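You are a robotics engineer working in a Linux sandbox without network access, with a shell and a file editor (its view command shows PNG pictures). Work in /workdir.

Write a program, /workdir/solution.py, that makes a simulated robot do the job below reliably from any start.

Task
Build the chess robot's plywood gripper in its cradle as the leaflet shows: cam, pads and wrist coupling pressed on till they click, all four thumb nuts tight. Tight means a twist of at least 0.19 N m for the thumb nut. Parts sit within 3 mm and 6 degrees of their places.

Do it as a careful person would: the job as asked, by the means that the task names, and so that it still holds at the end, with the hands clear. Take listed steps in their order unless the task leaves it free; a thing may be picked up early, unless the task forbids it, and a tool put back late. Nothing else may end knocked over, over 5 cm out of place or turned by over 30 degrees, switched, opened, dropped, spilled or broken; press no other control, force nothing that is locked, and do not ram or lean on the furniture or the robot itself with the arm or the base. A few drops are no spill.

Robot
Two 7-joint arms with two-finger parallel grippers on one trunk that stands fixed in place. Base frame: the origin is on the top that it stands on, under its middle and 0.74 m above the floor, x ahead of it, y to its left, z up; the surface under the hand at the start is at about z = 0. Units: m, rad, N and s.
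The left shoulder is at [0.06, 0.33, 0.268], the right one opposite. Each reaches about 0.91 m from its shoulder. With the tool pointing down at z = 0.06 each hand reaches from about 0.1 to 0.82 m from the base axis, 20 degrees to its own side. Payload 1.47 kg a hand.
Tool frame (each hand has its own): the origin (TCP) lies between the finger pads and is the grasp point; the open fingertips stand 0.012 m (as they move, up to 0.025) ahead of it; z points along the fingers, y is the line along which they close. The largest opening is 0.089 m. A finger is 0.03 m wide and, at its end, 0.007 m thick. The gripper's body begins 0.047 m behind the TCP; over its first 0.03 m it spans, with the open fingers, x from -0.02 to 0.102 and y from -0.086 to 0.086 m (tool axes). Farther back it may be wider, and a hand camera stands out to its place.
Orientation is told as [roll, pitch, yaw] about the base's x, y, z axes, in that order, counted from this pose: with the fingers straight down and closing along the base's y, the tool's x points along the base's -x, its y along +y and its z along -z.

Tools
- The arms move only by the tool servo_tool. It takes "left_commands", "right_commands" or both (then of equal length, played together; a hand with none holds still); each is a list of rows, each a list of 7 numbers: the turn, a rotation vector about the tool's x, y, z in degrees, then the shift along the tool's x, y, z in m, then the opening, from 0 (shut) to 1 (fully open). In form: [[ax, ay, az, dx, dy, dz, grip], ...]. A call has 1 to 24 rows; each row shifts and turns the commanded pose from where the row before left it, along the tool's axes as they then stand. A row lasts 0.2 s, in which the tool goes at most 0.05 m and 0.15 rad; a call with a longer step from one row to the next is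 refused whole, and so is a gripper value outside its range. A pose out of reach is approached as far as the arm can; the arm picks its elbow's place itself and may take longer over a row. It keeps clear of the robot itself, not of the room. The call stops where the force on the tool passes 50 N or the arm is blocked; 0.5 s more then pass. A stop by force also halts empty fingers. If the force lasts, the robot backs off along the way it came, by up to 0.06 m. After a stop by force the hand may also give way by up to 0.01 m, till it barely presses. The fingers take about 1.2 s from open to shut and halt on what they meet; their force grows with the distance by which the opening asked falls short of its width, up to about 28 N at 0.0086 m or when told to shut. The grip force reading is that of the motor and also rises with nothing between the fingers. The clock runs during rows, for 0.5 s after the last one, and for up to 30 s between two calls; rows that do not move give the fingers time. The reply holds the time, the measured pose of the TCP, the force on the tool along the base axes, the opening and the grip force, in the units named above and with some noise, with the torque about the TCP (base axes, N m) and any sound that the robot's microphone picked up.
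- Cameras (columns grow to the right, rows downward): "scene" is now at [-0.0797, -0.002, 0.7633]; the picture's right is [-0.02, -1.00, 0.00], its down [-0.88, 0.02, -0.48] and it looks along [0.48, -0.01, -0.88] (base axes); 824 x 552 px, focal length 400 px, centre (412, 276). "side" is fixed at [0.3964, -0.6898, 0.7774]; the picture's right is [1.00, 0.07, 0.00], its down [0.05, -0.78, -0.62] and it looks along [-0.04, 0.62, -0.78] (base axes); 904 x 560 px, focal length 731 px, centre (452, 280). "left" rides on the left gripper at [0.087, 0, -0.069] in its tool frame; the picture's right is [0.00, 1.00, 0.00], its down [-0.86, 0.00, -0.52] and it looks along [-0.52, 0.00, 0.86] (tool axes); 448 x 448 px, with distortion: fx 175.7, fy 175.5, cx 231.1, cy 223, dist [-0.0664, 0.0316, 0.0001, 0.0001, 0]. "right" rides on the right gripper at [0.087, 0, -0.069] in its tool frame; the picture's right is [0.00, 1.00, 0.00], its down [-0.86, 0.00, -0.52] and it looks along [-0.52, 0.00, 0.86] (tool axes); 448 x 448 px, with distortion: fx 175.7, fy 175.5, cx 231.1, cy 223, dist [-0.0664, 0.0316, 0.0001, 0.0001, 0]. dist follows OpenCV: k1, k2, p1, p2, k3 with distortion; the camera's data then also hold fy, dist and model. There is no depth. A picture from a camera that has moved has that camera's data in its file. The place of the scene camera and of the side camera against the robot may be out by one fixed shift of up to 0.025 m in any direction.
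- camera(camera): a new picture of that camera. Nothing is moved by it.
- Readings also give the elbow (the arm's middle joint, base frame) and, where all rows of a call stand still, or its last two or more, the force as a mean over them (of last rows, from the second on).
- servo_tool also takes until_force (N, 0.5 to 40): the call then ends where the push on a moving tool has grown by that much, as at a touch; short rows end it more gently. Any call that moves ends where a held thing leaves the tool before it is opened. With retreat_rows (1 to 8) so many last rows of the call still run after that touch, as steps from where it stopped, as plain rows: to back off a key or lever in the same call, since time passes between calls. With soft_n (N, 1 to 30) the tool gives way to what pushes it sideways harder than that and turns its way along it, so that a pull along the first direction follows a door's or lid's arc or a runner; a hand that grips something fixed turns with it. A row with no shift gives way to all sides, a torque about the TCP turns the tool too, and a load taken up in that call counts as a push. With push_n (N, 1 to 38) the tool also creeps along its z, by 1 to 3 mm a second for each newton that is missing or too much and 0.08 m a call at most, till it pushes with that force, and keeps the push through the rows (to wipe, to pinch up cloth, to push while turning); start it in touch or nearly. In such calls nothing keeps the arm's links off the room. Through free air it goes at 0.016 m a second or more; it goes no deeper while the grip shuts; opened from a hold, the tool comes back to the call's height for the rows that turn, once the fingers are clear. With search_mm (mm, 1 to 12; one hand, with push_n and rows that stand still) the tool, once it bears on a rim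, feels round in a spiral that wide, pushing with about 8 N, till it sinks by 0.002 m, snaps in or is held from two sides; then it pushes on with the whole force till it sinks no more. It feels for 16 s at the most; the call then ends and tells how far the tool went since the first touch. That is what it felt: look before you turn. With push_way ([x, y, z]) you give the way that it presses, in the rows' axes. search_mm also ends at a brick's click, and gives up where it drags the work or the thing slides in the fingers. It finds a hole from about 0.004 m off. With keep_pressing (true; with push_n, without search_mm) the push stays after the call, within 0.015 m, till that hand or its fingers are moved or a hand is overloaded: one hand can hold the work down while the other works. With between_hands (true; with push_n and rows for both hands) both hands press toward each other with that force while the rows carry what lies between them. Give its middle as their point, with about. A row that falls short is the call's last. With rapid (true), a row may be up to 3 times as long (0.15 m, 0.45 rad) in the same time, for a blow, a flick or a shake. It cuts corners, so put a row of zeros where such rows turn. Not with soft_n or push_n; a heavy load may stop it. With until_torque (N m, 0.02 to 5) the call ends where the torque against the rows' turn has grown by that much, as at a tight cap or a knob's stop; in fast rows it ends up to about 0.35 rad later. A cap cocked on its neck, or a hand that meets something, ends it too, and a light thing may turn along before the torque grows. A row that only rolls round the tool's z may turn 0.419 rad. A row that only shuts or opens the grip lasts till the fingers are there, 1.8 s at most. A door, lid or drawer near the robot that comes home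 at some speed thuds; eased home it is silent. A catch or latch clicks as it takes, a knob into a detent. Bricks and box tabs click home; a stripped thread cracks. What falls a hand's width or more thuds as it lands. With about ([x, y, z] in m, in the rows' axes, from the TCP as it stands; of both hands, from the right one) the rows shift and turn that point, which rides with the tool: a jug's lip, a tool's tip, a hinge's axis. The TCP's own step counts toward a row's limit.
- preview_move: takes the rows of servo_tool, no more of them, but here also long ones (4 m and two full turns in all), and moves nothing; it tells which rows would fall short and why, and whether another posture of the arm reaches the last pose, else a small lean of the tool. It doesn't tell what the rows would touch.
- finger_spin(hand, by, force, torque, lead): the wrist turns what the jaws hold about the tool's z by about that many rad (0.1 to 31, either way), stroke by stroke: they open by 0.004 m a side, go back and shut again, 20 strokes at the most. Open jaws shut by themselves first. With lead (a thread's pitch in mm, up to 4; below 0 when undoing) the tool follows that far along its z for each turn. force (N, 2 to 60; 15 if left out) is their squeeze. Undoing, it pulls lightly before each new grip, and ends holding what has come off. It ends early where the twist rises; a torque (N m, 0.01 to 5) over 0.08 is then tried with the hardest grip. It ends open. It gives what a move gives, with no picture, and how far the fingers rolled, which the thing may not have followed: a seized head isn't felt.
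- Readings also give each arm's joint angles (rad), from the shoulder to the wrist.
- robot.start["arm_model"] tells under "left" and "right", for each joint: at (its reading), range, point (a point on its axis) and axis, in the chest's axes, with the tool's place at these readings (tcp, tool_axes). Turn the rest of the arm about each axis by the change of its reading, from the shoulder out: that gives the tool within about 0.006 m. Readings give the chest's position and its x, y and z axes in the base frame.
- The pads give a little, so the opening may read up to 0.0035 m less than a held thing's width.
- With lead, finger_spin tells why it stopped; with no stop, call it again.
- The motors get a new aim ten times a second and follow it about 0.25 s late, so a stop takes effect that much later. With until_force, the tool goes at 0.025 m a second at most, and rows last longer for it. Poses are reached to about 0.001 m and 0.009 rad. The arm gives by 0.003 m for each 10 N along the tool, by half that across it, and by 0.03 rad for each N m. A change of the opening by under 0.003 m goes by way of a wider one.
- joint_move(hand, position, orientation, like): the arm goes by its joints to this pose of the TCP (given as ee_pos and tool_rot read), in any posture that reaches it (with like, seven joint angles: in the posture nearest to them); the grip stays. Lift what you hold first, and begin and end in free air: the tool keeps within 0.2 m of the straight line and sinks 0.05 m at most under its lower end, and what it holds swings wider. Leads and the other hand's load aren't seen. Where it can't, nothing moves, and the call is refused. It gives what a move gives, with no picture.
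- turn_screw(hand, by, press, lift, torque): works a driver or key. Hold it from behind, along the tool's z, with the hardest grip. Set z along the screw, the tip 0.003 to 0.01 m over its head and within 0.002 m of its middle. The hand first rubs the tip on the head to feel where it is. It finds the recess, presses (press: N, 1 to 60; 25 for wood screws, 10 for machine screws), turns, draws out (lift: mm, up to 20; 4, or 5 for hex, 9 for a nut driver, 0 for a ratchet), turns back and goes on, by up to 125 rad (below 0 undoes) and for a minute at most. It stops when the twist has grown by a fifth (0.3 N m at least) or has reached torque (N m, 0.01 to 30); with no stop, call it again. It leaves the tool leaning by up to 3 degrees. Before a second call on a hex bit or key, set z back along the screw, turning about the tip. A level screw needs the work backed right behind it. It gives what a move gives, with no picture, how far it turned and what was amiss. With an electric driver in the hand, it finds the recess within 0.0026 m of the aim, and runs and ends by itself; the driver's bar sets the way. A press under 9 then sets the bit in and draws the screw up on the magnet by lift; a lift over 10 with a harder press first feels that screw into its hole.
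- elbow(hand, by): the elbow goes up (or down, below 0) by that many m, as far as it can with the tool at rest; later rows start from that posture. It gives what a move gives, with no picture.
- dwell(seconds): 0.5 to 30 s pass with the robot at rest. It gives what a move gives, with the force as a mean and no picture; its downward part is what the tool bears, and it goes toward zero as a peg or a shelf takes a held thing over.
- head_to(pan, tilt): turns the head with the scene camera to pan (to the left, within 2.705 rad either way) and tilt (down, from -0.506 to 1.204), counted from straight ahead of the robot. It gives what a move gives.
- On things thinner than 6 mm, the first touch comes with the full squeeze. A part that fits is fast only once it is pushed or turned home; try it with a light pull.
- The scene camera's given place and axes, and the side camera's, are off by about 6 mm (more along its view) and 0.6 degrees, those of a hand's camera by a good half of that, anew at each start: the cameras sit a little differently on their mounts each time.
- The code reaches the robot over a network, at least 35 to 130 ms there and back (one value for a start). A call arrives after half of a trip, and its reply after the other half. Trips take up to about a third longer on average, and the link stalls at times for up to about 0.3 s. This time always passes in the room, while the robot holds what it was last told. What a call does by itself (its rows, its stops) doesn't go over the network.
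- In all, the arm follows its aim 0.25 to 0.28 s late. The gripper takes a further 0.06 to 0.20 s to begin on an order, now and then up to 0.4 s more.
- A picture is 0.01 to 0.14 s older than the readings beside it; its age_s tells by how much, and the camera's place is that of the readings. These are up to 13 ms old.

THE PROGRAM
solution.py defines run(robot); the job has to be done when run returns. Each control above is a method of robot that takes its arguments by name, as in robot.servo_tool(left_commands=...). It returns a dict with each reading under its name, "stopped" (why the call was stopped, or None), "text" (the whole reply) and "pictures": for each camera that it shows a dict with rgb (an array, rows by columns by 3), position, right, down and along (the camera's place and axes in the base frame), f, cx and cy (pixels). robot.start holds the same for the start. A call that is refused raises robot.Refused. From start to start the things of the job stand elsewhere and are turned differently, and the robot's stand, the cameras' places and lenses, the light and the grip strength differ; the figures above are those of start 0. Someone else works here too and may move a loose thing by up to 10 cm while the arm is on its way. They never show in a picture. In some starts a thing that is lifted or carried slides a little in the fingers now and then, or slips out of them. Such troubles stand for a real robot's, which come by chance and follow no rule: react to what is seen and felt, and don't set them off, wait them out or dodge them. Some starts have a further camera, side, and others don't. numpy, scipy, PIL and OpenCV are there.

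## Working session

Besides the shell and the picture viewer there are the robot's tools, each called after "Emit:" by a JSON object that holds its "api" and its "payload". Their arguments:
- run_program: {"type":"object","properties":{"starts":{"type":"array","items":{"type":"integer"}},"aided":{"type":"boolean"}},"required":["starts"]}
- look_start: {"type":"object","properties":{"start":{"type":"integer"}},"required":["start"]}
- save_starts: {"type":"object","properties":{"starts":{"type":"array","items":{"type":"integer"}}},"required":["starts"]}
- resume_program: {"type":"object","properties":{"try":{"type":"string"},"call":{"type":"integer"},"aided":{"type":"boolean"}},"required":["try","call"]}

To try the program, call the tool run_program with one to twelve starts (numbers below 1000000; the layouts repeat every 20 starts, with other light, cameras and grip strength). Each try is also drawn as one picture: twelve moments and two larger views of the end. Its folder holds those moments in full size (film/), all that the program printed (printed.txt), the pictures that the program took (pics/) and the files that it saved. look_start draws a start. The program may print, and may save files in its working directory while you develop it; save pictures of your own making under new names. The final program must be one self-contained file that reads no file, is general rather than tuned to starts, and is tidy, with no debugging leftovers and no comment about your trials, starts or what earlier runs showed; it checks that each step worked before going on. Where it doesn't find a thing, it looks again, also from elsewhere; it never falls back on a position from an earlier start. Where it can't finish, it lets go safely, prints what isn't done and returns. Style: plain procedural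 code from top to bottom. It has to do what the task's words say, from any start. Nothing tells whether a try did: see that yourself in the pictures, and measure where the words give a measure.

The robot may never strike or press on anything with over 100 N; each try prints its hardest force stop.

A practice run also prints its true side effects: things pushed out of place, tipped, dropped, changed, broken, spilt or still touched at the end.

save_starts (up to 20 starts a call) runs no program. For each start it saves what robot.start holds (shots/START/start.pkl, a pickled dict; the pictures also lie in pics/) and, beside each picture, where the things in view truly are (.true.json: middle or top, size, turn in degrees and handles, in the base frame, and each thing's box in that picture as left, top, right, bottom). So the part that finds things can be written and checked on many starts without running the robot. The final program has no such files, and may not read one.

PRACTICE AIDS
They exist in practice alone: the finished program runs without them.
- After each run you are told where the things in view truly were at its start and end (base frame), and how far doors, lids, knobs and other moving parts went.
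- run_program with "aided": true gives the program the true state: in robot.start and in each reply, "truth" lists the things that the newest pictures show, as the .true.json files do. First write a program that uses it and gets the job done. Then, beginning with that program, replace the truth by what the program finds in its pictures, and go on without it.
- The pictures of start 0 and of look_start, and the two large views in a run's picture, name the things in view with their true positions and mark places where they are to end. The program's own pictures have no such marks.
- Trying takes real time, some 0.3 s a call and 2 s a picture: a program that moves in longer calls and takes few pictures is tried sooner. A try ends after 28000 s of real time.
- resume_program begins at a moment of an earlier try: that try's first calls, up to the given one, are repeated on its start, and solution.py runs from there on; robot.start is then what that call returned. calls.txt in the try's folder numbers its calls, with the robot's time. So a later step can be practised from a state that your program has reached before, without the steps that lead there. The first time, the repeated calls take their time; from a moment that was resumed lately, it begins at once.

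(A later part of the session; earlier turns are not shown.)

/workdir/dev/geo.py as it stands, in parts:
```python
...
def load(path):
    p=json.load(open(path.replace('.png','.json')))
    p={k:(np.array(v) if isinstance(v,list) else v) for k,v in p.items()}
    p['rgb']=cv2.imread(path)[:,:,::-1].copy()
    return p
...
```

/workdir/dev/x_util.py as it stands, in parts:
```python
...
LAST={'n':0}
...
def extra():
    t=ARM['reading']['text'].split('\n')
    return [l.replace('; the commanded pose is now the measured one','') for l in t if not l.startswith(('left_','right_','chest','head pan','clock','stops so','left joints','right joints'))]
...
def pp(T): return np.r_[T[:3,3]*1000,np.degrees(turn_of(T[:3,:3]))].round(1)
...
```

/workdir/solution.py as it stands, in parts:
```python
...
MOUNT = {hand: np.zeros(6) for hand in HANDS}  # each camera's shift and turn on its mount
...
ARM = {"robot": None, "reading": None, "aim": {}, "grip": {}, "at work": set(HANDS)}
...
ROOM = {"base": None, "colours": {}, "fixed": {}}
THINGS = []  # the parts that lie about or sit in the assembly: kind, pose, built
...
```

```bash
cd /workdir/dev; cat p8_grip.py
```

```text
# ---------------------------------------------------------------- gripping, and standing parts upright

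ALONG, ACROSS = np.eye(3)[:2]
ANY_WAY = range(0, 360, 15)
FITTING = {  # the grip with which an upright part is fitted: x and height of the fingertips, width (mm), yaws (degrees)
    "servo": (-8, 11, 20, (0, 180)), "cam": (0, 2, 28, (0, 180)), "bush": (0, 16, 20, ANY_WAY),
    "left finger": (0, 2, 34, (0, 180, 18, 162, -18, -162)), "right finger": (0, 2, 34, (0, 180, 18, 162, -18, -162)),
    "collar": (0, 2, 20, ANY_WAY), "pad": (0, 3, 18, ANY_WAY), "spacer": (0, 39.5, 14, ANY_WAY),
    "cover": (0, 9, 14, ANY_WAY), "nut": (0, 3, 26, ANY_WAY), "coupling": (0, 3, 36, ANY_WAY),
}
ALIKE_AFTER = {"servo": 360, "left finger": 360, "right finger": 360, "cam": 180, "cover": 90}  # degrees
FINGER_HOLDS = [((0, 0, z), ACROSS, 34) for z in (6, 9)] + [((x, 0, 8), axis, width) for x in (-33, 33)
                                                            for axis, width in ((ACROSS, 14), (UP, 12))]
HOLDS = {  # where else the pads can close: point (mm), axis (None for any that crosses the bore), width (mm)
    "servo": [((0, 0, 13), ACROSS, 20), ((0, 0, 13), ALONG, 40), ((8, 0, 12), UP, 24)],
    "cam": [((0, 0, 7), ACROSS, 28), ((0, 0, 7), ALONG, 44)],
    "bush": [((0, 0, z), None, 20) for z in (10, 19)],
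    "left finger": FINGER_HOLDS, "right finger": FINGER_HOLDS,
    "collar": [((0, 0, z), None, 20) for z in (3, 6)] + [((x, y, 4.5), UP, 9) for x, y in polygon(9.3, 8)],
    "pad": [((0, 0, z), None, 18) for z in (4, 10)] + [((x, y, 7), UP, 14) for x, y in polygon(7, 8)],
    "spacer": [((0, 0, z), None, 14) for z in (11, 24, 38)],
    "cover": [((0, 0, 17), None, 14)],
    "nut": [((0, 0, z), None, 26) for z in (4.7, 8, 11)] + [((x, y, 6.5), UP, 13) for x, y in polygon(4, 4)],
    "coupling": [((0, 0, z), None, 36) for z in (6, 12)],
}
SETTLES = {"spacer": (0, 0), "bush": (10, 2), "pad": (15, 3), "servo": (20, 3)}  # tilt (degrees) and drop (mm) they bear
SPARES = ((16 * MM, 3.5 * MM), (10 * MM, 2.5 * MM), (7 * MM, 1.2 * MM))  # spare opening, and room round the hand
PEGS = make_shape([box(-88, -82, -297, -117, 0, 14)] + [disc(3, 0, 6, at) for at in itertools.product((-27, 63), (-130, -220))])
WORK_ZONE = make_shape([box(-130, 75, -75, 75, 0, 80)], step=0.01)
APPROACH = 0.06


def clearance(tool, opening, without):
    """The hand's least gap to anything but one thing; the fingertips may come 2 mm nearer from above."""
    shape, pose = hand_at(opening), raised(tool, 2 * MM)
    return min(gap_between(shape, pose, *obstacle) for obstacle in obstacles(without))


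def hidden_share(thing, pose, tool):
    """How much of a part at this pose other things hide from the hand's camera."""
    points, eye = apply(pose, SHAPES[thing["kind"]]["point"][::5]), apply(tool, CAMERA)
    return np.mean(np.any([hidden(solids, apply(inverse(other), points), apply(inverse(other), eye))
                           for solids, other in blockers_near(pose[:3, 3], thing)], axis=0))


def over(tool):
    """The pose from which the open fingers slide down on both sides of a part."""
    return shifted(tool, APPROACH * unit(UP - tool[:3, 1] * tool[2, 1]))


def reaches(hand, tool, opening):
    return can_go(hand, over(tool), opening, 2 * MM, [tool])


def plan_fitting(thing, seat):
    """Hand, grip, spare opening and turned seat with which an upright part goes straight to its place, or None."""
    x, tip, width, yaws = FITTING[thing["kind"]]
    grips = {yaw: frame([x * MM, 0, tip * MM + tip_reach(width * MM)], tool_axes(np.radians(yaw))) for yaw in yaws}

    def best_yaws(pose, opening, margin):
        rooms = {yaw: clearance(pose @ grips[yaw], opening, thing) for yaw in yaws}
        return sorted((yaw for yaw in yaws if rooms[yaw] > margin), key=lambda yaw: -min(rooms[yaw] / MM, 4)
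                      + 4 * hidden_share(thing, pose, pose @ grips[yaw]) + 0.1 * (pose @ grips[yaw])[0, 0])

    @functools.cache
    def in_reach(hand, yaw, seated):
        return reaches(hand, (seat if seated else thing["pose"]) @ grips[yaw], (width + 10) * MM)

    ends = best_yaws(seat, (width + 6) * MM, MM)
    for spare, margin in SPARES:
        starts = best_yaws(thing["pose"], width * MM + spare, margin)
        for hand, end, start in itertools.product(hands_in_turn(), ends, starts):
            if (end - start) % ALIKE_AFTER.get(thing["kind"], 1) == 0 and in_reach(hand, start, False) and in_reach(hand, end, True):
                return hand, grips[start], spare, seat @ frame(axes=spin(np.radians(end - start)))
    return None


def toward(source, target, angle):
    """A unit vector turned toward another, by the angle at most."""
    vector = turn_of(aligning(source, target))
    return turn(unit(vector) * min(angle, np.linalg.norm(vector))) @ source


def closing_ways(pose, axis):
    """Pairs of an axis across the part and a direction near it along which the fingers may close."""
    if axis is None:
        level = unit(np.cross(pose[:3, 2], UP + 1e-3 * pose[:3, 0]))
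        ways = [(way, way) for way in (turn(pose[:3, 2] * np.radians(angle)) @ level for angle in range(0, 360, 15))]
    else:
        ways = [(way, toward(way, unit(way * [1, 1, 0]), angle))
                for way in (pose[:3, :3] @ axis, -pose[:3, :3] @ axis) for angle in (0, 0.35)]
    return [(way, closing) for way, closing in ways if abs(closing[2]) < 0.6]


def releases(kind, in_tool, opening, upward):
    """Ways to let a held part go so that it stands, or else gets halfway or stays as it lay: cost, upward, drop."""
    bore, options = in_tool[:3, 2], []
    tilt, drop = SETTLES.get(kind, (30, 5))
    goals = [(side * bore, left, 0) for side in ((1, -1) if kind in REVERSIBLE else (1,))
             for left in np.radians([0, tilt / 2, tilt])]
    if bore @ upward < -0.5:
        goals += [(side * unit(np.cross(bore, ACROSS)), 0, 20) for side in (1, -1)]
    for goal, left, detour in [*goals, (upward, 0, 40)]:
        up = toward(goal, -UP, left)
        fall = np.min(apply(in_tool, SHAPES[kind]["corners"]) @ up) - np.min(hand_at(opening)["corners"] @ up)
        fall = max(0, fall / MM + 1.5)
        if up[2] < -0.25 and fall <= drop:
            topple = np.linalg.norm(up - goal) * (2 + SHAPES[kind]["radius"] / (5 * MM))
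            options.append((detour + topple + fall / 2 + (up[0] / 0.8) ** 4 + (up[1] / 0.4) ** 2, up, fall * MM))
    return options


def odd_grips(thing):
    """All grips with a way to let go, the soundest first: cost, tool pose, width, the part in the tool, upward, drop."""
    grips, pose = [], thing["pose"]
    depths = np.array([12, 9, 7, 5, 4, 3])
    for point, axis, width in HOLDS[thing["kind"]]:
        point, width = apply(pose, np.multiply(point, MM)), width * MM
        for (way, closing), lean in itertools.product(closing_ways(pose, axis), (-32, -24, -16, 0, 16, 32)):
            down = unit(closing * closing[2] - UP)
            axes = np.stack([np.cross(closing, down), closing, down], 1) @ turn([0, np.radians(lean), 0])
            squared = frame(point, aligning(way, closing)) @ frame(-point) @ pose
            for x in (0, 2.5, -2.5, 6, -6, 9, -9, 11.5, -11.5):
                positions = point - (np.outer(depths * MM, -UP) + [x * MM, 0, tip_reach(width)]) @ axes.T
                corners = placed(hand_at(width + 10 * MM)["corners"], axes, positions)
                for number in np.flatnonzero((corners[..., 2] - floor_height(corners)).min(1) > 0.8 * MM)[:1]:
                    tool = frame(positions[number], axes)
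                    cost = (lean / 25) ** 2 + (x / 9) ** 2 + 12 / depths[number] + 3 * abs(closing[2]) + 20 * (1 - way @ closing)
                    options = releases(thing["kind"], inverse(tool) @ squared, width + 12 * MM, axes[2])
                    if options:
                        extra, up, drop = min(options, key=lambda option: option[0])
                        grips.append((cost + extra, tool, width, inverse(tool) @ squared, up, drop))
    return sorted(grips, key=lambda grip: grip[0])


def room_map(thing):
    """For the mat's points in steps of 4 mm, the distance to the next other thing, peg or rim."""
    points = grid((-0.2, -0.38, 0.004), (0.1, 0.38, 0.004), 4 * MM)[:, :, 0]
    rim = np.minimum(0.15 - np.abs(points[..., 0] + 0.05), 0.38 - np.abs(points[..., 1]))
    others = [(PEGS, ROOM["base"]), (WORK_ZONE, ROOM["base"]), *obstacles(thing, False)]
    return np.min([rim, *(depth_outside(shape["solids"], apply(inverse(pose) @ ROOM["base"], points))
                          for shape, pose in others)], axis=0)


def free_place(hand, thing, in_tool, width, up, drop, room):
    """A tool pose that puts a held part on a bare patch of the mat, or None."""
    shape, base, options = SHAPES[thing["kind"]], ROOM["base"], []
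    spots = grid((-0.17, -0.34, 0), (0.07, 0.34, 0), 0.02).reshape(-1, 3)
    for yaw in np.radians(range(0, 360, 30)):
        turned = frame(axes=spin(yaw) @ aligning(up, UP))
        points = apply(turned @ in_tool, shape["corners"])
        shift = UP * drop - [*(points.min(0) + points.max(0))[:2] / 2, points[:, 2].min()]
        cells = np.rint(((points[::3] + shift + spots[:, None])[..., :2] + [0.2, 0.38]) / (4 * MM)).astype(int)
        gaps = room.take(np.ravel_multi_index(cells.T, room.shape, mode="clip")).min(0)
        costs = 0.12 * np.linalg.norm(spots - [-0.05, SIDE[hand] * 0.2, 0], axis=1) - np.minimum(gaps, 0.04)
        options += [(costs[number], base @ shifted(turned, spots[number] + shift))
                    for number in np.argsort(costs)[:12:2] if gaps[number] > 8 * MM]
    for _, tool in sorted(options, key=lambda option: option[0]):
        if clearance(raised(tool, 4 * MM), width + 12 * MM, thing) > 5 * MM and reaches(hand, tool, width + 12 * MM):
            return tool
    return None


def plan_resettling(thing):
    """Hand, grip, width and spare opening to take a part as it lies, and how and where to set it down, or None."""
    room = room_map(thing)
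    options = [(grip[0] + 4 * number, *SPARES[number], *grip[1:]) for grip in odd_grips(thing) for number in range(3)]
    for _, spare, margin, tool, width, in_tool, up, drop in sorted(options, key=lambda option: option[0])[:4000]:
        if (clearance(tool, width + spare, thing) > min(margin, 2.5 * MM)
                and gap_between(hand_at(width + spare), tool, SHAPES[thing["kind"]], thing["pose"]) > 1.5 * MM):
            for hand in hands_in_turn():
                if reaches(hand, tool, width + spare):
                    place = free_place(hand, thing, in_tool, width, up, drop, room)
                    if place is not None:
                        return hand, inverse(thing["pose"]) @ tool, width, spare, in_tool, place, drop
    return None


def shows_colour(view, thing, pose):
    """Whether one picture shows the part's colour where its top should be."""
    sort_colours([view])
    points = top_points(thing["kind"], pose)
    pixels = np.rint(project(view, points[in_sight(view, points, blockers_near(pose[:3, 3], thing))])).astype(int)
    numbers = [COLOURS.index(colour) for colour in TINTS[thing["kind"]]]
    return len(pixels) < 4 or np.isin(view["colours"][pixels[:, 1], pixels[:, 0]], numbers).mean() > 0.3


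def refit(thing, view, spread, reaches=(3, 2, 1.5, 1.5)):
    shape, blockers = SHAPES[thing["kind"]], blockers_near(thing["pose"][:3, 3], thing)
    pose = fit(shape, thing["pose"], [view], spread, reaches, blockers)
    LOG("refit", thing["kind"], pp(inverse(thing["pose"]) @ pose), round(agreement(shape, thing["pose"], [view], blockers), 2), round(agreement(shape, pose, [view], blockers), 2), view.get("n"))
    return pose


def pick(hand, thing, grip, width, spare):
    """Closes the fingers on a part, after a look that it still lies there."""
    go_to(hand, over(thing["pose"] @ grip), [thing["pose"] @ grip], width + spare)
    view = take_view(hand)
    pose = refit(thing, view, FLAT, (4, 3, 2, 1.5)) if is_upright(thing) else thing["pose"]
    if gap_xy(pose, thing["pose"]) > 3 * MM or not shows_colour(view, thing, pose):
        raise Trouble(f"the {thing['kind']} is not where it was seen")
    thing["pose"] = pose
    if not move(hand, pose @ grip, until_force=4) and gap(tool_pose(hand), pose @ grip) > 2 * MM:
        raise Trouble(f"the fingers met something beside the {thing['kind']}")
    opening = set_opening(hand, 0)
    LOG("closed", opening, width, pp(inverse(pose @ grip) @ tool_pose(hand)))
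    if not -6 * MM < opening - width < 6 * MM:
        set_opening(hand, width + spare)
        raise Trouble(f"the fingers missed the {thing['kind']}")
    ARM["held"] = {"hand": hand, "thing": thing, "width": opening, "in tool": inverse(grip)}


def check_hold():
    held = ARM["held"]
    if reading(held["hand"], "opening") < held["width"] - 5 * MM:
        raise Trouble(f"the {held['thing']['kind']} has slipped out")


def lift():
    hand = ARM["held"]["hand"]
    if not move(hand, raised(ARM["aim"][hand], APPROACH)):
        raise Trouble(f"the {ARM['held']['thing']['kind']} does not come up")
    check_hold()


def let_go(spare):
    """Opens the fingers and draws the hand up."""
    held, ARM["held"] = ARM["held"], None
    held["thing"]["pose"] = tool_pose(held["hand"]) @ held["in tool"]
    set_opening(held["hand"], held["width"] + spare)
    move(held["hand"], over(ARM["aim"][held["hand"]]), rest=1)


def set_down(place, drop):
    """Lowers the held part on to the mat till it touches, and lets go."""
    hand, thing = ARM["held"]["hand"], ARM["held"]["thing"]
    go_to(hand, raised(place, 0.035), [place])
    check_hold()
    move(hand, raised(place, 0 if drop else -6 * MM), until_force=3)
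    LOG("set down", pp(inverse(place) @ tool_pose(hand)), extra())
    let_go(12 * MM)


def resettle(thing):
    """Takes a part that leans, lies or is hard to get at and stands it on a bare patch; False where no grip serves."""
    plan = plan_resettling(thing)
    if plan is None:
        return False
    hand, grip, width, spare, in_tool, place, drop = plan
    LOG("resettle", thing["kind"], hand, "part", pp(thing["pose"]), "tool", pp(thing["pose"] @ grip), "in tool", pp(in_tool), "place", pp(place), "drop", drop, spare)
    pick(hand, thing, grip, width, spare)
    ARM["held"]["in tool"] = in_tool
    lift()
    set_down(place, drop)
    return True
```

```bash
cd /workdir/dev; cat p9_build.py x_util.py mk.sh sub.py devlib.py t40.py
```

```text
# ---------------------------------------------------------------- the assembly

STEPS = [  # the leaflet's order: kind, seat on the base plate (mm), height over the seat at which it meets its pin (mm)
    ("servo", (30, 0, 8), 6), ("cam", (*SHAFT, 34), 8), *(("bush", (*at, 8), 47) for at in PIVOTS),
    ("left finger", (*PIVOTS[0], 34), 21), ("right finger", (*PIVOTS[1], 34), 21),
    *(("collar", (*at, 46.5), 8.5) for at in PIVOTS), *(("pad", (x + FINGER_TIP[0], y, 46), 11) for x, y in PIVOTS),
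    *(("spacer", (*at, 8), 70) for at in STUDS), ("cover", (0, 0, 57), 21),
    *(("nut", (*at, 63), 15) for at in STUDS), ("coupling", (0, 0, 63), 17),
]
CLICKING = ("cam", "pad", "coupling")
THREAD = 7 * MM  # a nut's way from the thread's start to its seat
PITCH = 1 * MM


def get_bearings():
    """Finds the cradle, calibrates both hand cameras on it and finds all parts."""
    place_room(find_mat())
    place_leaflet(ROOM["base"] @ frame([0.11, 0, -MAT_TOP]))
    views = []
    for hand in HANDS:
        close, wide = calibration_views(hand), survey_views(hand)
        place_room(calibrate(close + wide[:6:5], ROOM["base"]))
        learn_colours(hand, wide)
        views += close + wide
    sort_colours(views)
    place_leaflet(find_leaflet(views))
    find_parts(views)


def loose_part(kind):
    """The handiest loose part of a kind; the table is searched anew while none is known."""
    for shift in (0.02, -0.02, None):
        loose = [thing for thing in THINGS if thing["kind"] == kind and not thing["built"]]
        if loose:
            return max(loose, key=lambda thing: thing["sure"] + is_upright(thing))
        if shift:
            find_parts([view for hand in hands_in_turn() for view in survey_views(hand, shift)])
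    raise Trouble(f"no {kind} is to be found")


def push(hand, force, **options):
    """Presses along the tool; True where a click was heard."""
    reply = send(hand, [[0, 0, 0, 0, 0, 0, ARM["grip"][hand]]] * 3, push_n=force, **options)
    ARM["aim"][hand] = tool_pose(hand)
    LOG("push", force, options, extra())
    return reply


def held_pose():
    return tool_pose(ARM["held"]["hand"]) @ ARM["held"]["in tool"]


def measure_hold(view):
    """Notes where the camera sees the held part, which is finer than the tool's reading."""
    held = ARM["held"]
    held["in tool"] = inverse(view["tool"]) @ camera_pose(view) @ held["in camera"]
    held["thing"]["pose"] = camera_pose(view) @ held["in camera"]


def finger_under(seat, view):
    """The seat of a pad on its finger as that has swung."""
    finger = min((thing for thing in THINGS if "finger" in thing["kind"]),
                 key=lambda thing: gap(thing["pose"] @ frame([FINGER_TIP[0] * MM, 0, 0]), seat))
    finger["pose"] = refit(finger, view, [0.2 * MM, 0.2 * MM, 0.1 * MM, 1e-5, 1e-5, 0.05], (6, 4, 3, 2, 1.5, 1.5))
    return frame(apply(finger["pose"], np.array([*FINGER_TIP, 12]) * MM), seat[:3, :3])


def set_on(seat, rim):
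    """Sets the held part on its pin and pushes it home, or a nut down to its thread."""
    held = ARM["held"]
    hand, thing, kind = held["hand"], held["thing"], held["thing"]["kind"]
    goal = raised(seat, THREAD) if kind == "nut" else seat
    go_to(hand, raised(seat, rim + 6 * MM) @ inverse(held["in tool"]), [seat @ inverse(held["in tool"])])
    for _ in range(4):
        check_hold()
        view = take_view(hand)
        measure_hold(view)
        refit(thing, view, [2 * MM, 2 * MM, 2 * MM, 0.05, 0.05, 0.05], (4, 3, 2, 1.5, 1.5))
        if kind == "pad":
            goal = finger_under(seat, view)
        to_tool, ARM["clicked"] = inverse(held["in tool"]), False
        move(hand, frame([*goal[:2, 3], seat[2, 3] + rim + 2 * MM], goal[:3, :3]) @ to_tool, raised(goal, -3 * MM) @ to_tool, until_force=4)
        LOG("touched", pp(inverse(goal) @ held_pose()), extra())
        if held_pose()[2, 3] - goal[2, 3] > 2.5 * MM:
            push(hand, 9, search_mm=3)
            LOG("searched", pp(inverse(goal) @ held_pose()))
        for force in (10, 15, 20) if kind in CLICKING else ():
            if not ARM["clicked"] and held_pose()[2, 3] - goal[2, 3] < rim - 3 * MM:
                push(hand, force)
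                LOG("pressed", pp(inverse(goal) @ held_pose()))
        if ARM["clicked"] if kind in CLICKING else held_pose()[2, 3] - goal[2, 3] < 2.5 * MM:
            return
        move(hand, raised(ARM["aim"][hand], seat[2, 3] + rim + 6 * MM - held_pose()[2, 3]), step=0.01, rest=1)
    raise Trouble(f"the {kind} does not go on")


def tighten(seat):
    """Runs the held nut down its thread, stroke by stroke, and on till the fingers slip on it."""
    LOG("tighten skipped")


def fit_part(thing, seat, rim):
    """Carries an upright part to its seat and fits it; False where the hand cannot do that from where it lies."""
    plan = plan_fitting(thing, seat)
    if plan is None:
        return False
    hand, grip, spare, seat = plan
    kind = thing["kind"]
    LOG("fit", kind, hand, "part", pp(thing["pose"]), "tool", pp(thing["pose"] @ grip), "seat tool", pp(seat @ grip), spare)
    pick(hand, thing, grip, FITTING[kind][2] * MM, spare)
    view = take_view(hand)
    ARM["held"]["in camera"] = inverse(camera_pose(view)) @ refit(thing, view, FLAT)
    measure_hold(view)
    LOG("in tool", pp(grip @ ARM["held"]["in tool"]))
    lift()
    set_on(seat, rim)
    if kind == "pad":
        move(hand, shifted(ARM["aim"][hand], (seat[:3, 3] - held_pose()[:3, 3]) * [1, 1, 0] + 0.5 * MM * UP), step=0.002, rest=1)
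    if kind == "nut":
        tighten(seat)
    let_go(7 * MM)
    thing.update(pose=seat, built=True, sure=1.0)
    refit(thing, take_view(hand), [0.5 * MM, 0.5 * MM, 3 * MM, 0.02, 0.02, 0.05], (4, 3, 2, 1.5, 1.5))
    return True


def free_hands():
    """Sets down what a hand still holds, and lifts the hands off the work."""
    held = ARM["held"]
    if held and reading(held["hand"], "opening") > held["width"] - 5 * MM:
        lift()
        up = tool_pose(held["hand"])[2, :3]
        place = free_place(held["hand"], held["thing"], held["in tool"], held["width"], up, 0, room_map(held["thing"]))
        if place is None:
            raise Trouble(f"there is no room to set the {held['thing']['kind']} down")
        set_down(place, 0)
    elif held:
        held["thing"]["pose"] = held_pose()
    ARM["held"] = None
    for hand in ARM["at work"]:
        move(hand, raised(ARM["aim"][hand], max(0, 0.12 - ARM["aim"][hand][2, 3])))


def build(kind, seat, rim):
    """One step of the leaflet, tried anew after each mishap."""
    for _ in range(12):
        thing = loose_part(kind)
        try:
            if not thing["close"] and (thing["sure"] < 0.5 or not is_upright(thing)):
                look_round(thing)
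            elif is_upright(thing) and fit_part(thing, seat, rim):
                return
            elif resettle(thing):
                look_round(thing)
            else:
                others = [other for other in THINGS if other is not thing and not other["built"]]
                for other in sorted(others, key=lambda other: gap(other["pose"], thing["pose"]))[:1]:
                    if gap(other["pose"], thing["pose"]) < 0.12 and resettle(other):
                        look_round(other)
                raise Trouble(f"no grip on the {kind} has room")
        except Trouble as trouble:
            print(f"Trying again, as {trouble}.")
            free_hands()
            look_round(thing)
    raise Trouble(f"the {kind} could not be fitted")


def clear_work_zone():
    """Takes loose parts away from the cradle, where the growing assembly would shut them in."""
    for _ in range(10):
        inside = [thing for thing in THINGS if not thing["built"] and not thing.get("stays")
                  and gap_between(WORK_ZONE, ROOM["base"], SHAPES[thing["kind"]], thing["pose"]) < 0]
        if not inside:
            return
        thing = min(inside, key=lambda thing: SHAPES[thing["kind"]]["radius"])
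        try:
            thing["stays"] = not resettle(thing)
        except Trouble as trouble:
            print(f"Trying again, as {trouble}.")
            free_hands()
        if not thing.get("stays"):
            look_round(thing)


def run(robot):
    ARM["robot"] = robot
    note(robot.start)
    for hand in HANDS:
        ARM["aim"][hand], ARM["grip"][hand] = tool_pose(hand), min(1.0, float(reading(hand, "opening")) / (WIDEST - MM))
    steps = list(STEPS)
    try:
        get_bearings()
        clear_work_zone()
        while steps:
            kind, seat, rim = steps[0]
            build(kind, ROOM["base"] @ frame(np.multiply(seat, MM)), rim * MM)
            del steps[0]
    except (Trouble, robot.Refused) as trouble:
        print(f"Stopped, as {trouble}.  Not done: {', '.join(step[0] for step in steps)}.")
    free_hands()
    for hand in ARM["at work"]:
        rise(hand)
import pickle
np.set_printoptions(precision=4,suppress=True,linewidth=200)
LAST={'n':0}
def begin(robot):
    if 'arm_model' not in robot.start: print('no arm model');robot.start['arm_model']=pickle.load(open('/workdir/shots/0/start.pkl','rb'))['arm_model']
    ARM['robot']=robot;note(robot.start)
    for h in HANDS: ARM['aim'][h]=tool_pose(h);ARM['grip'][h]=float(np.clip(reading(h,'opening')/0.0885,0,1))
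def take_view(hand):
    time.sleep(0.3)
    r=ARM['robot'].camera(camera=hand)
    LAST['r']=r;LAST['n']+=1
    r['state']={k:v for k,v in ARM['reading'].items() if k not in('pictures','truth')}
    pickle.dump(r,open('v%03d.pkl'%LAST['n'],'wb'))
    v=make_view(hand,r['pictures'][hand],tool_pose(hand),float(reading(hand,'opening')));v['n']=LAST['n']
    return v
def extra():
    t=ARM['reading']['text'].split('\n')
    return [l.replace('; the commanded pose is now the measured one','') for l in t if not l.startswith(('left_','right_','chest','head pan','clock','stops so','left joints','right joints'))]
def st(h,tag=''):
    print(tag,'t',ARM['reading']['clock'],'F',reading(h,'contact_force'),'M',reading(h,'moment'),'op',reading(h,'opening'),'gf',reading(h,'grip_force'),extra())
def pp(T): return np.r_[T[:3,3]*1000,np.degrees(turn_of(T[:3,:3]))].round(1)
_joint_line=joint_line
def joint_line(hand,goal,target):
    try: _joint_line(hand,goal,target)
    except ARM['robot'].Refused as e: print('REFUSED',hand,goal,e);raise
    d=np.abs(reading(hand,'joint angles')-goal).max()
    if d>0.2: print('LIKE MISSED',hand,goal,reading(hand,'joint angles'))
#!/bin/bash
cd /workdir/dev; cat "$@" > /workdir/solution.py
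def sub(f,*pairs):
    s=open(f).read()
    for a,b in pairs:
        assert a in s,(f,a)
        s=s.replace(a,b)
    open(f,'w').write(s)
def cut(f,a,b,new):
    s=open(f).read();i=s.index(a);j=s.index(b,i) if b else len(s)
    open(f,'w').write(s[:i]+new+s[j:])
import pickle,glob,os,sys
for f in sorted(glob.glob('/workdir/dev/p[0-9]*.py')): exec(compile(open(f).read(),f,'exec'))
np.set_printoptions(precision=4,suppress=True,linewidth=200)
R0=np.diag([-1.,1,-1])
def loadview(f):
    r=pickle.load(open(f,'rb'));(h,p),=r['pictures'].items();s=r['state']
    v=make_view(h,p,frame(s[h+'_ee_pos'],Rotation.from_euler('xyz',s[h+'_tool_rot']).as_matrix()@R0),s[h+'_opening']);v['raw']=p['rgb'];v['truth']=r.get('truth');v['name']=os.path.basename(f)[:-4];return v
def overlay(view,items,centre=None,half=60,scale=4,gamma=0.7,blockers=()):
    c=project(view,np.array(centre if centre is not None else items[0][1][:3,3]))
    n=int(2*half*scale);A=np.array([[-scale,0,n/2+scale*c[0]],[0,-scale,n/2+scale*c[1]]],float)
    a=cv2.warpAffine(view.get('raw',view['rgb']),A,(n,n),flags=cv2.INTER_CUBIC)[:,:,::-1]
    a=np.ascontiguousarray((255*(np.clip(a,0,255)/255)**gamma).astype(np.uint8))
    for shape,pose in items:
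        i=visible_edges(shape,pose,view,blockers)
        for u in project(view,apply(pose,shape['point'][i]))@A[:,:2].T+A[:,2]:
            if np.abs(u).max()<1e4: cv2.circle(a,(int(round(u[0])),int(round(u[1]))),1 if scale>2.5 else 0,(255,0,255),-1)
    return a
def sheet(ims,cols,path='/tmp/m.png'):
    ims=list(ims)
    while len(ims)%cols: ims.append(ims[0]*0)
    cv2.imwrite(path,np.vstack([np.hstack(ims[i:i+cols]) for i in range(0,len(ims),cols)]))
def fit_params(build,par,groups,spread,reaches=(4,3,3,2,2,1.5,1.5,1.5,1.5),calibrate=False,psd=2.0):
    """groups: list of [pose, views]; fits named params + poses."""
    names=list(par);x=np.array([par[n] for n in names],float)+1e-3*np.sin(np.arange(len(names))+1);x0=x.copy();n=len(x);G=len(groups)
    sp=np.r_[[psd]*n,np.tile(spread,G),[5e-3 if calibrate else 1e-9]*3,[0.01 if calibrate else 1e-9]*3];ch=np.zeros(len(sp))
    for reach in reaches:
        sh=build(dict(zip(names,x)));D=[]
        for k in range(n):
            y=x.copy();y[k]+=1e-5;D.append((build(dict(zip(names,y)))['point']-sh['point'])/1e-5)
        D=np.array(D);J=[];O=[];W=[]
        for g,(pose,views) in enumerate(groups):
            for v in views:
                i=visible_edges(sh,pose,v)
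                if not len(i): continue
                r,o,w=edge_equations(sh,pose,v,i,reach);j=np.zeros((len(i),len(sp)))
                j[:,:n]=np.sum((D[:,i]@pose[:3,:3].T)*r[:,:3],2).T;j[:,n+6*g:n+6*g+6]=r[:,:6];j[:,-6:]=r[:,6:]
                J.append(j);O.append(o);W.append(w)
        s=robust_step(np.vstack(J),np.concatenate(O),np.concatenate(W),reach,sp,ch);ch+=s;x+=s[:n]
        for g in range(G):
            d=s[n+6*g:n+6*g+6];p=groups[g][0];groups[g][0]=frame(p[:3,3]+d[:3],turn(d[3:])@p[:3,:3])
        MOUNT[groups[0][1][0]['hand']]+=s[-6:]
    par=dict(zip(names,x));sh=build(par)
    print({k:round(float(v),2) for k,v in par.items()})
    for pose,views in groups: print('  pose',pose[:3,3]*1000,np.degrees(turn_of(pose[:3,:3])),'agree',round(agreement(sh,pose,views),3))
    return sh,par
import json
def truth_of(s):
    th={}
    for c in ['scene','side','left','right']:
        f=f'/workdir/shots/{s%20}/pics/000_{c}.true.json'
        if os.path.exists(f):
            for t in json.load(open(f))['things']: th[(t['name'],tuple(t['centre']))]=t
    return list(th.values())
def survey_dir(s): return [d for d in sorted(glob.glob(f'/workdir/runs/0[23]?_start{s}')) if os.path.exists(d+'/survey.pk')][-1]
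STARTS=[20,21,22,23,24,25,6,27,28,29,30,31,32,33,34,35,37,18,39]
def load_survey(s):
    d=survey_dir(s);o=pickle.load(open(d+'/survey.pk','rb'));V=[];cal=d+'/cal2.pk';C={}
    if os.path.exists(cal): C=pickle.load(open(cal,'rb'))
    for h in HANDS:
        c,v=[[loadview(d+'/v%03d.pkl'%n) for n in ns] for ns in o[h][2:]]
        if h not in C:
            b=calibrate(c+[v[0],v[5]],o['rough']);C[h]=(b,MOUNT[h].copy());pickle.dump(C,open(cal,'wb'));print(s,h,b[:2,3],round(agreement(BASE,b,c),2))
        MOUNT[h][:]=C[h][1];place_room(C[h][0]);learn_colours(h,v);V+=c+v
    T={}
    for v in V:
        for t in v['truth'] or []: T[(t['name'],tuple(np.round(t['centre'],2)))]=t
    return V,list(T.values())
def pp(T): return np.r_[T[:3,3]*1000,np.degrees(turn_of(T[:3,:3]))].round(1)
# offline planning of the whole build on the found poses
from devlib import *
import devlib,sys,time
devlib.LOG=lambda *a:None
class Rb: start=pickle.load(open('/workdir/shots/0/start.pkl','rb'))
ARM['robot']=Rb;ARM['reading']=Rb.start
def lean_of(T): return '%.0f/%.0f'%(np.degrees(np.arcsin(T[2,0])),np.degrees(np.arcsin(T[2,1])))
def one(s,verbose):
    th,R=pickle.load(open(f'found/{s}.pk','rb'));THINGS[:]=th;[t.update(pose=frame(t['pose'][:3,3],R['base'][:3,:3])) for t in th if t['kind'] in ROUND and tilt_of(t['pose'])<.01];ROOM.update(R);place_room(R['base']);ARM['at work']={'left'};out=[];t0=time.time()
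    Z=[t for t in THINGS if gap_between(WORK_ZONE,ROOM['base'],SHAPES[t['kind']],t['pose'])<0]
    for t in Z:
        p=plan_resettling(t);out.append(f"ZONE {t['kind']} {pp(inverse(ROOM['base'])@t['pose'])} {bool(p)}")
        if p: t['pose']=p[5]@p[4]
    for kind,seat,rim in STEPS:
        seat=ROOM['base']@frame(np.multiply(seat,MM))
        loose=[t for t in THINGS if t['kind']==kind and not t['built']]
        if not loose: out.append(kind+' none');continue
        t=max(loose,key=lambda t:t['sure']+is_upright(t))
        for rnd in range(4):
            t1=time.time();p=plan_fitting(t,seat) if is_upright(t) else None
            if p:
                h,g,sp,pl=p;ARM['at work']={h}
                if verbose: print(kind,h,'spare',sp,'pick yaw %.0f seat yaw %.0f room %.1f hid %.2f'%(np.degrees(heading((t['pose']@g)[:3,1]))-90,np.degrees(heading((pl@g)[:3,1]))-90,1000*clearance(pl@g,(FITTING[kind][2]+6)*MM,t),hidden_share(t,pl,pl@g)),'%.1fs'%(time.time()-t1))
                elif sp<.009: out.append(f'{kind} spare {sp}')
                break
            p=plan_resettling(t)
            if not p: out.append(f'{kind} NO PLAN {pp(t["pose"])} {time.time()-t1:.0f}s');break
            h,g,w,sp,it,pl,drop=p;ARM['at work']={h};P=pl@it
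            if not is_upright(t) or time.time()-t1>25: out.append(f"{kind} t{np.degrees(tilt_of(t['pose'])):.0f}>{np.degrees(tilt_of(P)):.0f} {h[0]} w{w*1000:.0f}+{sp*1000:.0f} lean {lean_of(t['pose']@g)}>{lean_of(pl)} mid{np.round(apply(it,SHAPES[kind]['middle'])*1000).astype(int)} drop{drop*1000:.1f} {time.time()-t1:.0f}s")
            z=P[:3,2]*(1 if P[2,2]>0 or kind not in REVERSIBLE else -1)
            ax=aligning(z,UP)@P[:3,:3] if z[2]>.7 else P[:3,:3]
            if ax[2,2]<-.9: ax=ax@OVER
            m=apply(P,SHAPES[kind]['middle']);t['pose']=frame(resting(kind,ax,m-ax@SHAPES[kind]['middle']),ax)
        t.update(pose=pl if p and len(p)==4 else seat,built=True)
    print(s,'%.0fs'%(time.time()-t0),*out,sep='\n   ',flush=True)
if __name__=='__main__':
    for s in [int(a) for a in sys.argv[1:]] or STARTS: one(s,len(sys.argv)==2)
```

```bash
cd /workdir/dev; cat >> x_util.py <<'EOF'
_LOGF=open('log.txt','a',buffering=1)
def LOG(*a): print('%6.1f %4.0f'%(ARM['reading']['clock'],time.process_time()),*a,file=_LOGF)
def DEBUG(*a): pass
_print=print
def print(*a,**k):
    _print(*a,**k)
    if 'file' not in k: LOG('PRINT',*a)
def truths(word):
    T=LAST['r'].get('truth') or []
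    return [(t['name'],np.round(np.array(t['centre'])*1000,1).tolist(),t.get('yaw'),t.get('tilt')) for t in T if word.split()[-1] in t['name']]
_note=note
def note(reply):
    LAST['calls']=LAST.get('calls',0)+1
    _note(reply)
    if reply.get('stopped') and 'as much as was asked' not in reply['stopped'] or 'heard' in reply['text'] or 'out of reach' in reply['text']: LOG('  !',extra())
    return reply
def dump_state(tag):
    pickle.dump(dict(THINGS=THINGS,ROOM={k:v for k,v in ROOM.items()},MOUNT=MOUNT,ARM={k:v for k,v in ARM.items() if k not in('robot','reading')},start=ARM['robot'].start if 'arm_model' in ARM['robot'].start else None,n=LAST['n']),open('state_%s.pk'%tag,'wb'))
_build=build
def build(kind,seat,rim):
    LAST['step']=LAST.get('step',0)+1
    LOG('==== step',LAST['step'],kind,'calls',LAST['calls']+LAST['n']-1)
    dump_state('%02d'%LAST['step'])
    _build(kind,seat,rim)
    LOG('truth',truths(kind),'seat',pp(seat))
_run=run
def run(robot):
    try: _run(robot)
    except BaseException:
        import traceback;LOG(traceback.format_exc());raise
    LOG('END')
EOF
python - <<'EOF'
import pickle,glob
f=sorted(glob.glob('/workdir/runs/025_start*/v010.pkl'))[0]
r=pickle.load(open(f,'rb'));print(r['truth'][:2]);print(r['text'])
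EOF
./mk.sh p[0-9]*.py x_util.py; python -c "import ast;ast.parse(open('/workdir/solution.py').read())"; df -h /workdir | tail -1; du -sh /workdir/runs
```

```text
[{'name': 'servo motor', 'centre': [0.172, 0.007, 0.017], 'size': [0.02, 0.04, 0.034], 'yaw': -178.0, 'tilt': 0, 'foot_top_z': [0.0, 0.034]}, {'name': 'pivot bush', 'centre': [0.315, 0.119, 0.033], 'size': [0.02, 0.02, 0.039], 'yaw': 96.0, 'tilt': 0, 'foot_top_z': [0.014, 0.053]}]
taken
/dev/vda        252G  2.2G   79G   3% /
664M	/workdir/runs
```

Emit:
{"api": "run_program", "payload": {"starts": [0,27,28], "aided": true}}

```text
start 0: the program ran to its end; ended at 1340 s after 756 calls; force stops 0; side effects: none; picture: runs/027_start0/film.png
truly, at the start (base frame, m): servo motor middle [0.177, 0.181, 0.017], turned -5.0 degrees; pivot bush middle [0.325, 0.248, 0.033], turned 126.0 degrees; plywood finger middle [0.289, 0.14, 0.026], turned 160.0 degrees; collar middle [0.253, -0.046, 0.019], turned -85.0 degrees; pivot bush middle [0.455, 0.165, 0.033], turned -146.0 degrees; plywood finger middle [0.243, 0.318, 0.026], turned -174.0 degrees; collar middle [0.379, 0.325, 0.019], turned 1.0 degrees; spacer middle [0.516, -0.103, 0.039], turned 42.0 degrees; spacer middle [0.196, -0.26, 0.006], turned -96.0 degrees; spacer middle [0.334, -0.295, 0.039], turned 91.0 degrees; spacer middle [0.204, -0.084, 0.025], turned -119.0 degrees; cover plate middle [0.416, -0.181, 0.026], turned -179.0 degrees; oval cam middle [0.39, 0.254, 0.02], turned -80.0 degrees; grip pad middle [0.448, 0.072, 0.021], turned -114.0 degrees; grip pad middle [0.321, -0.117, 0.021], turned 136.0 degrees; thumb nut middle [0.474, -0.379, 0.021], turned -131.0 degrees
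truly, at the end (base frame, m): servo motor middle [0.452, -0.023, 0.04], turned -90.0 degrees; plywood finger middle [0.377, 0.002, 0.061], turned -90.0 degrees; collar middle [0.401, 0.001, 0.066], turned -90.0 degrees; plywood finger middle [0.377, -0.048, 0.061], turned -90.0 degrees; spacer middle [0.377, 0.022, 0.048], turned 11.0 degrees; spacer middle [0.377, -0.068, 0.048], turned 98.0 degrees; spacer middle [0.467, -0.068, 0.048], turned -150.0 degrees; spacer middle [0.467, 0.022, 0.048], turned -143.0 degrees; cover plate middle [0.422, -0.023, 0.084], turned -180.0 degrees; oval cam middle [0.442, -0.023, 0.056], turned 90.0 degrees; grip pad middle [0.304, -0.047, 0.068], turned -54.0 degrees; grip pad middle [0.304, 0.0, 0.068], turned -113.0 degrees; thumb nut middle [0.377, 0.022, 0.09], turned -161.0 degrees; thumb nut middle [0.467, -0.068, 0.09], turned -83.0 degrees; thumb nut middle [0.467, 0.022, 0.09], turned -128.0 degrees; thumb nut middle [0.377, -0.068, 0.09], turned 23.0 degrees
Trying again, as the cam does not go on.
Trying again, as the pad does not go on.
LIKE MISSED left [ 0.999  -0.0368  0.      2.1672  0.0009  1.0083 -2.6653] [ 0.735 -0.038  0.262  2.166  0.01   1.009 -2.672]

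start 27: the program ran to its end; ended at 1644 s after 1041 calls; force stops 0; side effects: none; picture: runs/027_start27/film.png
truly, at the start (base frame, m): servo motor middle [0.542, 0.232, 0.017], turned 19.0 degrees; pivot bush middle [0.291, 0.349, 0.033], turned -74.0 degrees; plywood finger middle [0.407, 0.183, 0.026], turned -101.0 degrees; collar middle [0.469, 0.324, 0.019], turned -109.0 degrees; pivot bush middle [0.446, 0.254, 0.033], turned -69.0 degrees; plywood finger middle [0.386, 0.1, 0.026], turned -90.0 degrees; collar middle [0.472, 0.398, 0.005], turned 39.0 degrees; spacer middle [0.376, -0.419, 0.025], turned 28.0 degrees; spacer middle [0.187, -0.126, 0.025], turned -99.0 degrees; spacer middle [0.171, -0.233, 0.025], turned 36.0 degrees; spacer middle [0.282, -0.043, 0.039], turned -166.0 degrees; cover plate middle [0.445, -0.224, 0.026], turned -170.0 degrees; oval cam middle [0.222, 0.295, 0.02], turned 125.0 degrees; grip pad middle [0.19, 0.231, 0.007], turned 113.0 degrees; grip pad middle [0.34, -0.095, 0.021], turned -93.0 degrees; thumb nut middle [0.333, -0.175, 0.021], turned 72.0 degrees
truly, at the end (base frame, m): servo motor middle [0.45, -0.024, 0.04], turned -90.0 degrees; pivot bush middle [0.401, -0.047, 0.042], turned 130.0 degrees; plywood finger middle [0.398, 0.108, 0.03], turned -166.0 degrees; collar middle [0.401, -0.047, 0.066], turned -95.0 degrees; pivot bush middle [0.4, 0.001, 0.042], turned -81.0 degrees; plywood finger middle [0.376, -0.047, 0.061], turned -94.0 degrees; collar middle [0.4, 0.084, 0.037], turned -16.0 degrees; spacer middle [0.376, -0.419, 0.025], turned 28.0 degrees; spacer middle [0.187, -0.126, 0.025], turned -99.0 degrees; spacer middle [0.171, -0.233, 0.025], turned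 36.0 degrees; spacer middle [0.282, -0.043, 0.039], turned -166.0 degrees; cover plate middle [0.445, -0.224, 0.026], turned -170.0 degrees; oval cam middle [0.44, -0.024, 0.056], turned -90.0 degrees; grip pad middle [0.378, 0.179, 0.033], turned 2.0 degrees; grip pad middle [0.334, 0.117, 0.021], turned -104.0 degrees; thumb nut middle [0.333, -0.175, 0.021], turned 72.0 degrees
Trying again, as the left finger has slipped out.
Trying again, as the fingers met something beside the pad.
Trying again, as the pad does not go on.
Trying again, as the pad does not go on.
Trying again, as the left arm was stopped on its way: stopped (left hand): the held thing left the tool; the commanded pose is now the measured one.
Trying again, as the pad does not go on.
Trying again, as the fingers met something beside the pad.
Trying again, as the fingers met something beside the pad.
Trying again, as the fingers met something beside the pad.
Trying again, as the fingers met something beside the pad.
Trying again, as the fingers met something beside the pad.
Trying again, as the fingers met something beside the pad.
Trying again, as the pad does not go on.
Stopped, as the left hand fell short.  Not done: pad, pad, spacer, spacer, spacer, spacer, cover, nut, nut, nut, nut, coupling.

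start 28: the program ran to its end; ended at 1587 s after 938 calls; force stops 0; side effects: none; picture: runs/027_start28/film.png
truly, at the start (base frame, m): servo motor middle [0.505, 0.397, 0.017], turned -57.0 degrees; pivot bush middle [0.359, 0.407, 0.019], turned 155.0 degrees; plywood finger middle [0.263, 0.207, 0.026], turned -61.0 degrees; collar middle [0.46, 0.119, 0.019], turned -18.0 degrees; pivot bush middle [0.422, 0.345, 0.033], turned 42.0 degrees; plywood finger middle [0.165, -0.1, 0.012], turned -5.0 degrees; collar middle [0.235, 0.327, 0.019], turned 134.0 degrees; spacer middle [0.233, -0.041, 0.039], turned -25.0 degrees; spacer middle [0.397, -0.359, 0.039], turned -150.0 degrees; spacer middle [0.26, -0.35, 0.039], turned 82.0 degrees; spacer middle [0.312, -0.106, 0.039], turned -103.0 degrees; cover plate middle [0.439, -0.199, 0.026], turned -90.0 degrees; oval cam middle [0.343, 0.09, 0.02], turned 153.0 degrees; grip pad middle [0.517, 0.264, 0.021], turned -137.0 degrees; grip pad middle [0.21, 0.097, 0.008], turned -70.0 degrees; thumb nut middle [0.315, -0.157, 0.021], turned 59.0 degrees
truly, at the end (base frame, m): servo motor middle [0.451, -0.023, 0.04], turned -90.0 degrees; pivot bush middle [0.401, -0.048, 0.042], turned 172.0 degrees; plywood finger middle [0.376, 0.001, 0.061], turned -89.0 degrees; collar middle [0.401, -0.048, 0.066], turned -21.0 degrees; pivot bush middle [0.401, 0.0, 0.042], turned 112.0 degrees; plywood finger middle [0.375, -0.049, 0.061], turned -91.0 degrees; collar middle [0.401, 0.0, 0.066], turned 112.0 degrees; spacer middle [0.466, -0.069, 0.048], turned 100.0 degrees; spacer middle [0.466, 0.021, 0.048], turned 173.0 degrees; spacer middle [0.376, -0.069, 0.048], turned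 -143.0 degrees; spacer middle [0.376, 0.021, 0.048], turned -142.0 degrees; cover plate middle [0.42, -0.023, 0.084], turned -90.0 degrees; oval cam middle [0.441, -0.023, 0.056], turned 92.0 degrees; grip pad middle [0.303, -0.002, 0.068], turned 174.0 degrees; grip pad middle [0.302, -0.046, 0.068], turned -101.0 degrees; thumb nut middle [0.466, 0.021, 0.09], turned 44.0 degrees
Trying again, as the servo does not go on.
Trying again, as the left arm was stopped on its way: stopped (left hand): the held thing left the tool; the commanded pose is now the measured one.
Trying again, as the spacer has slipped out.
```

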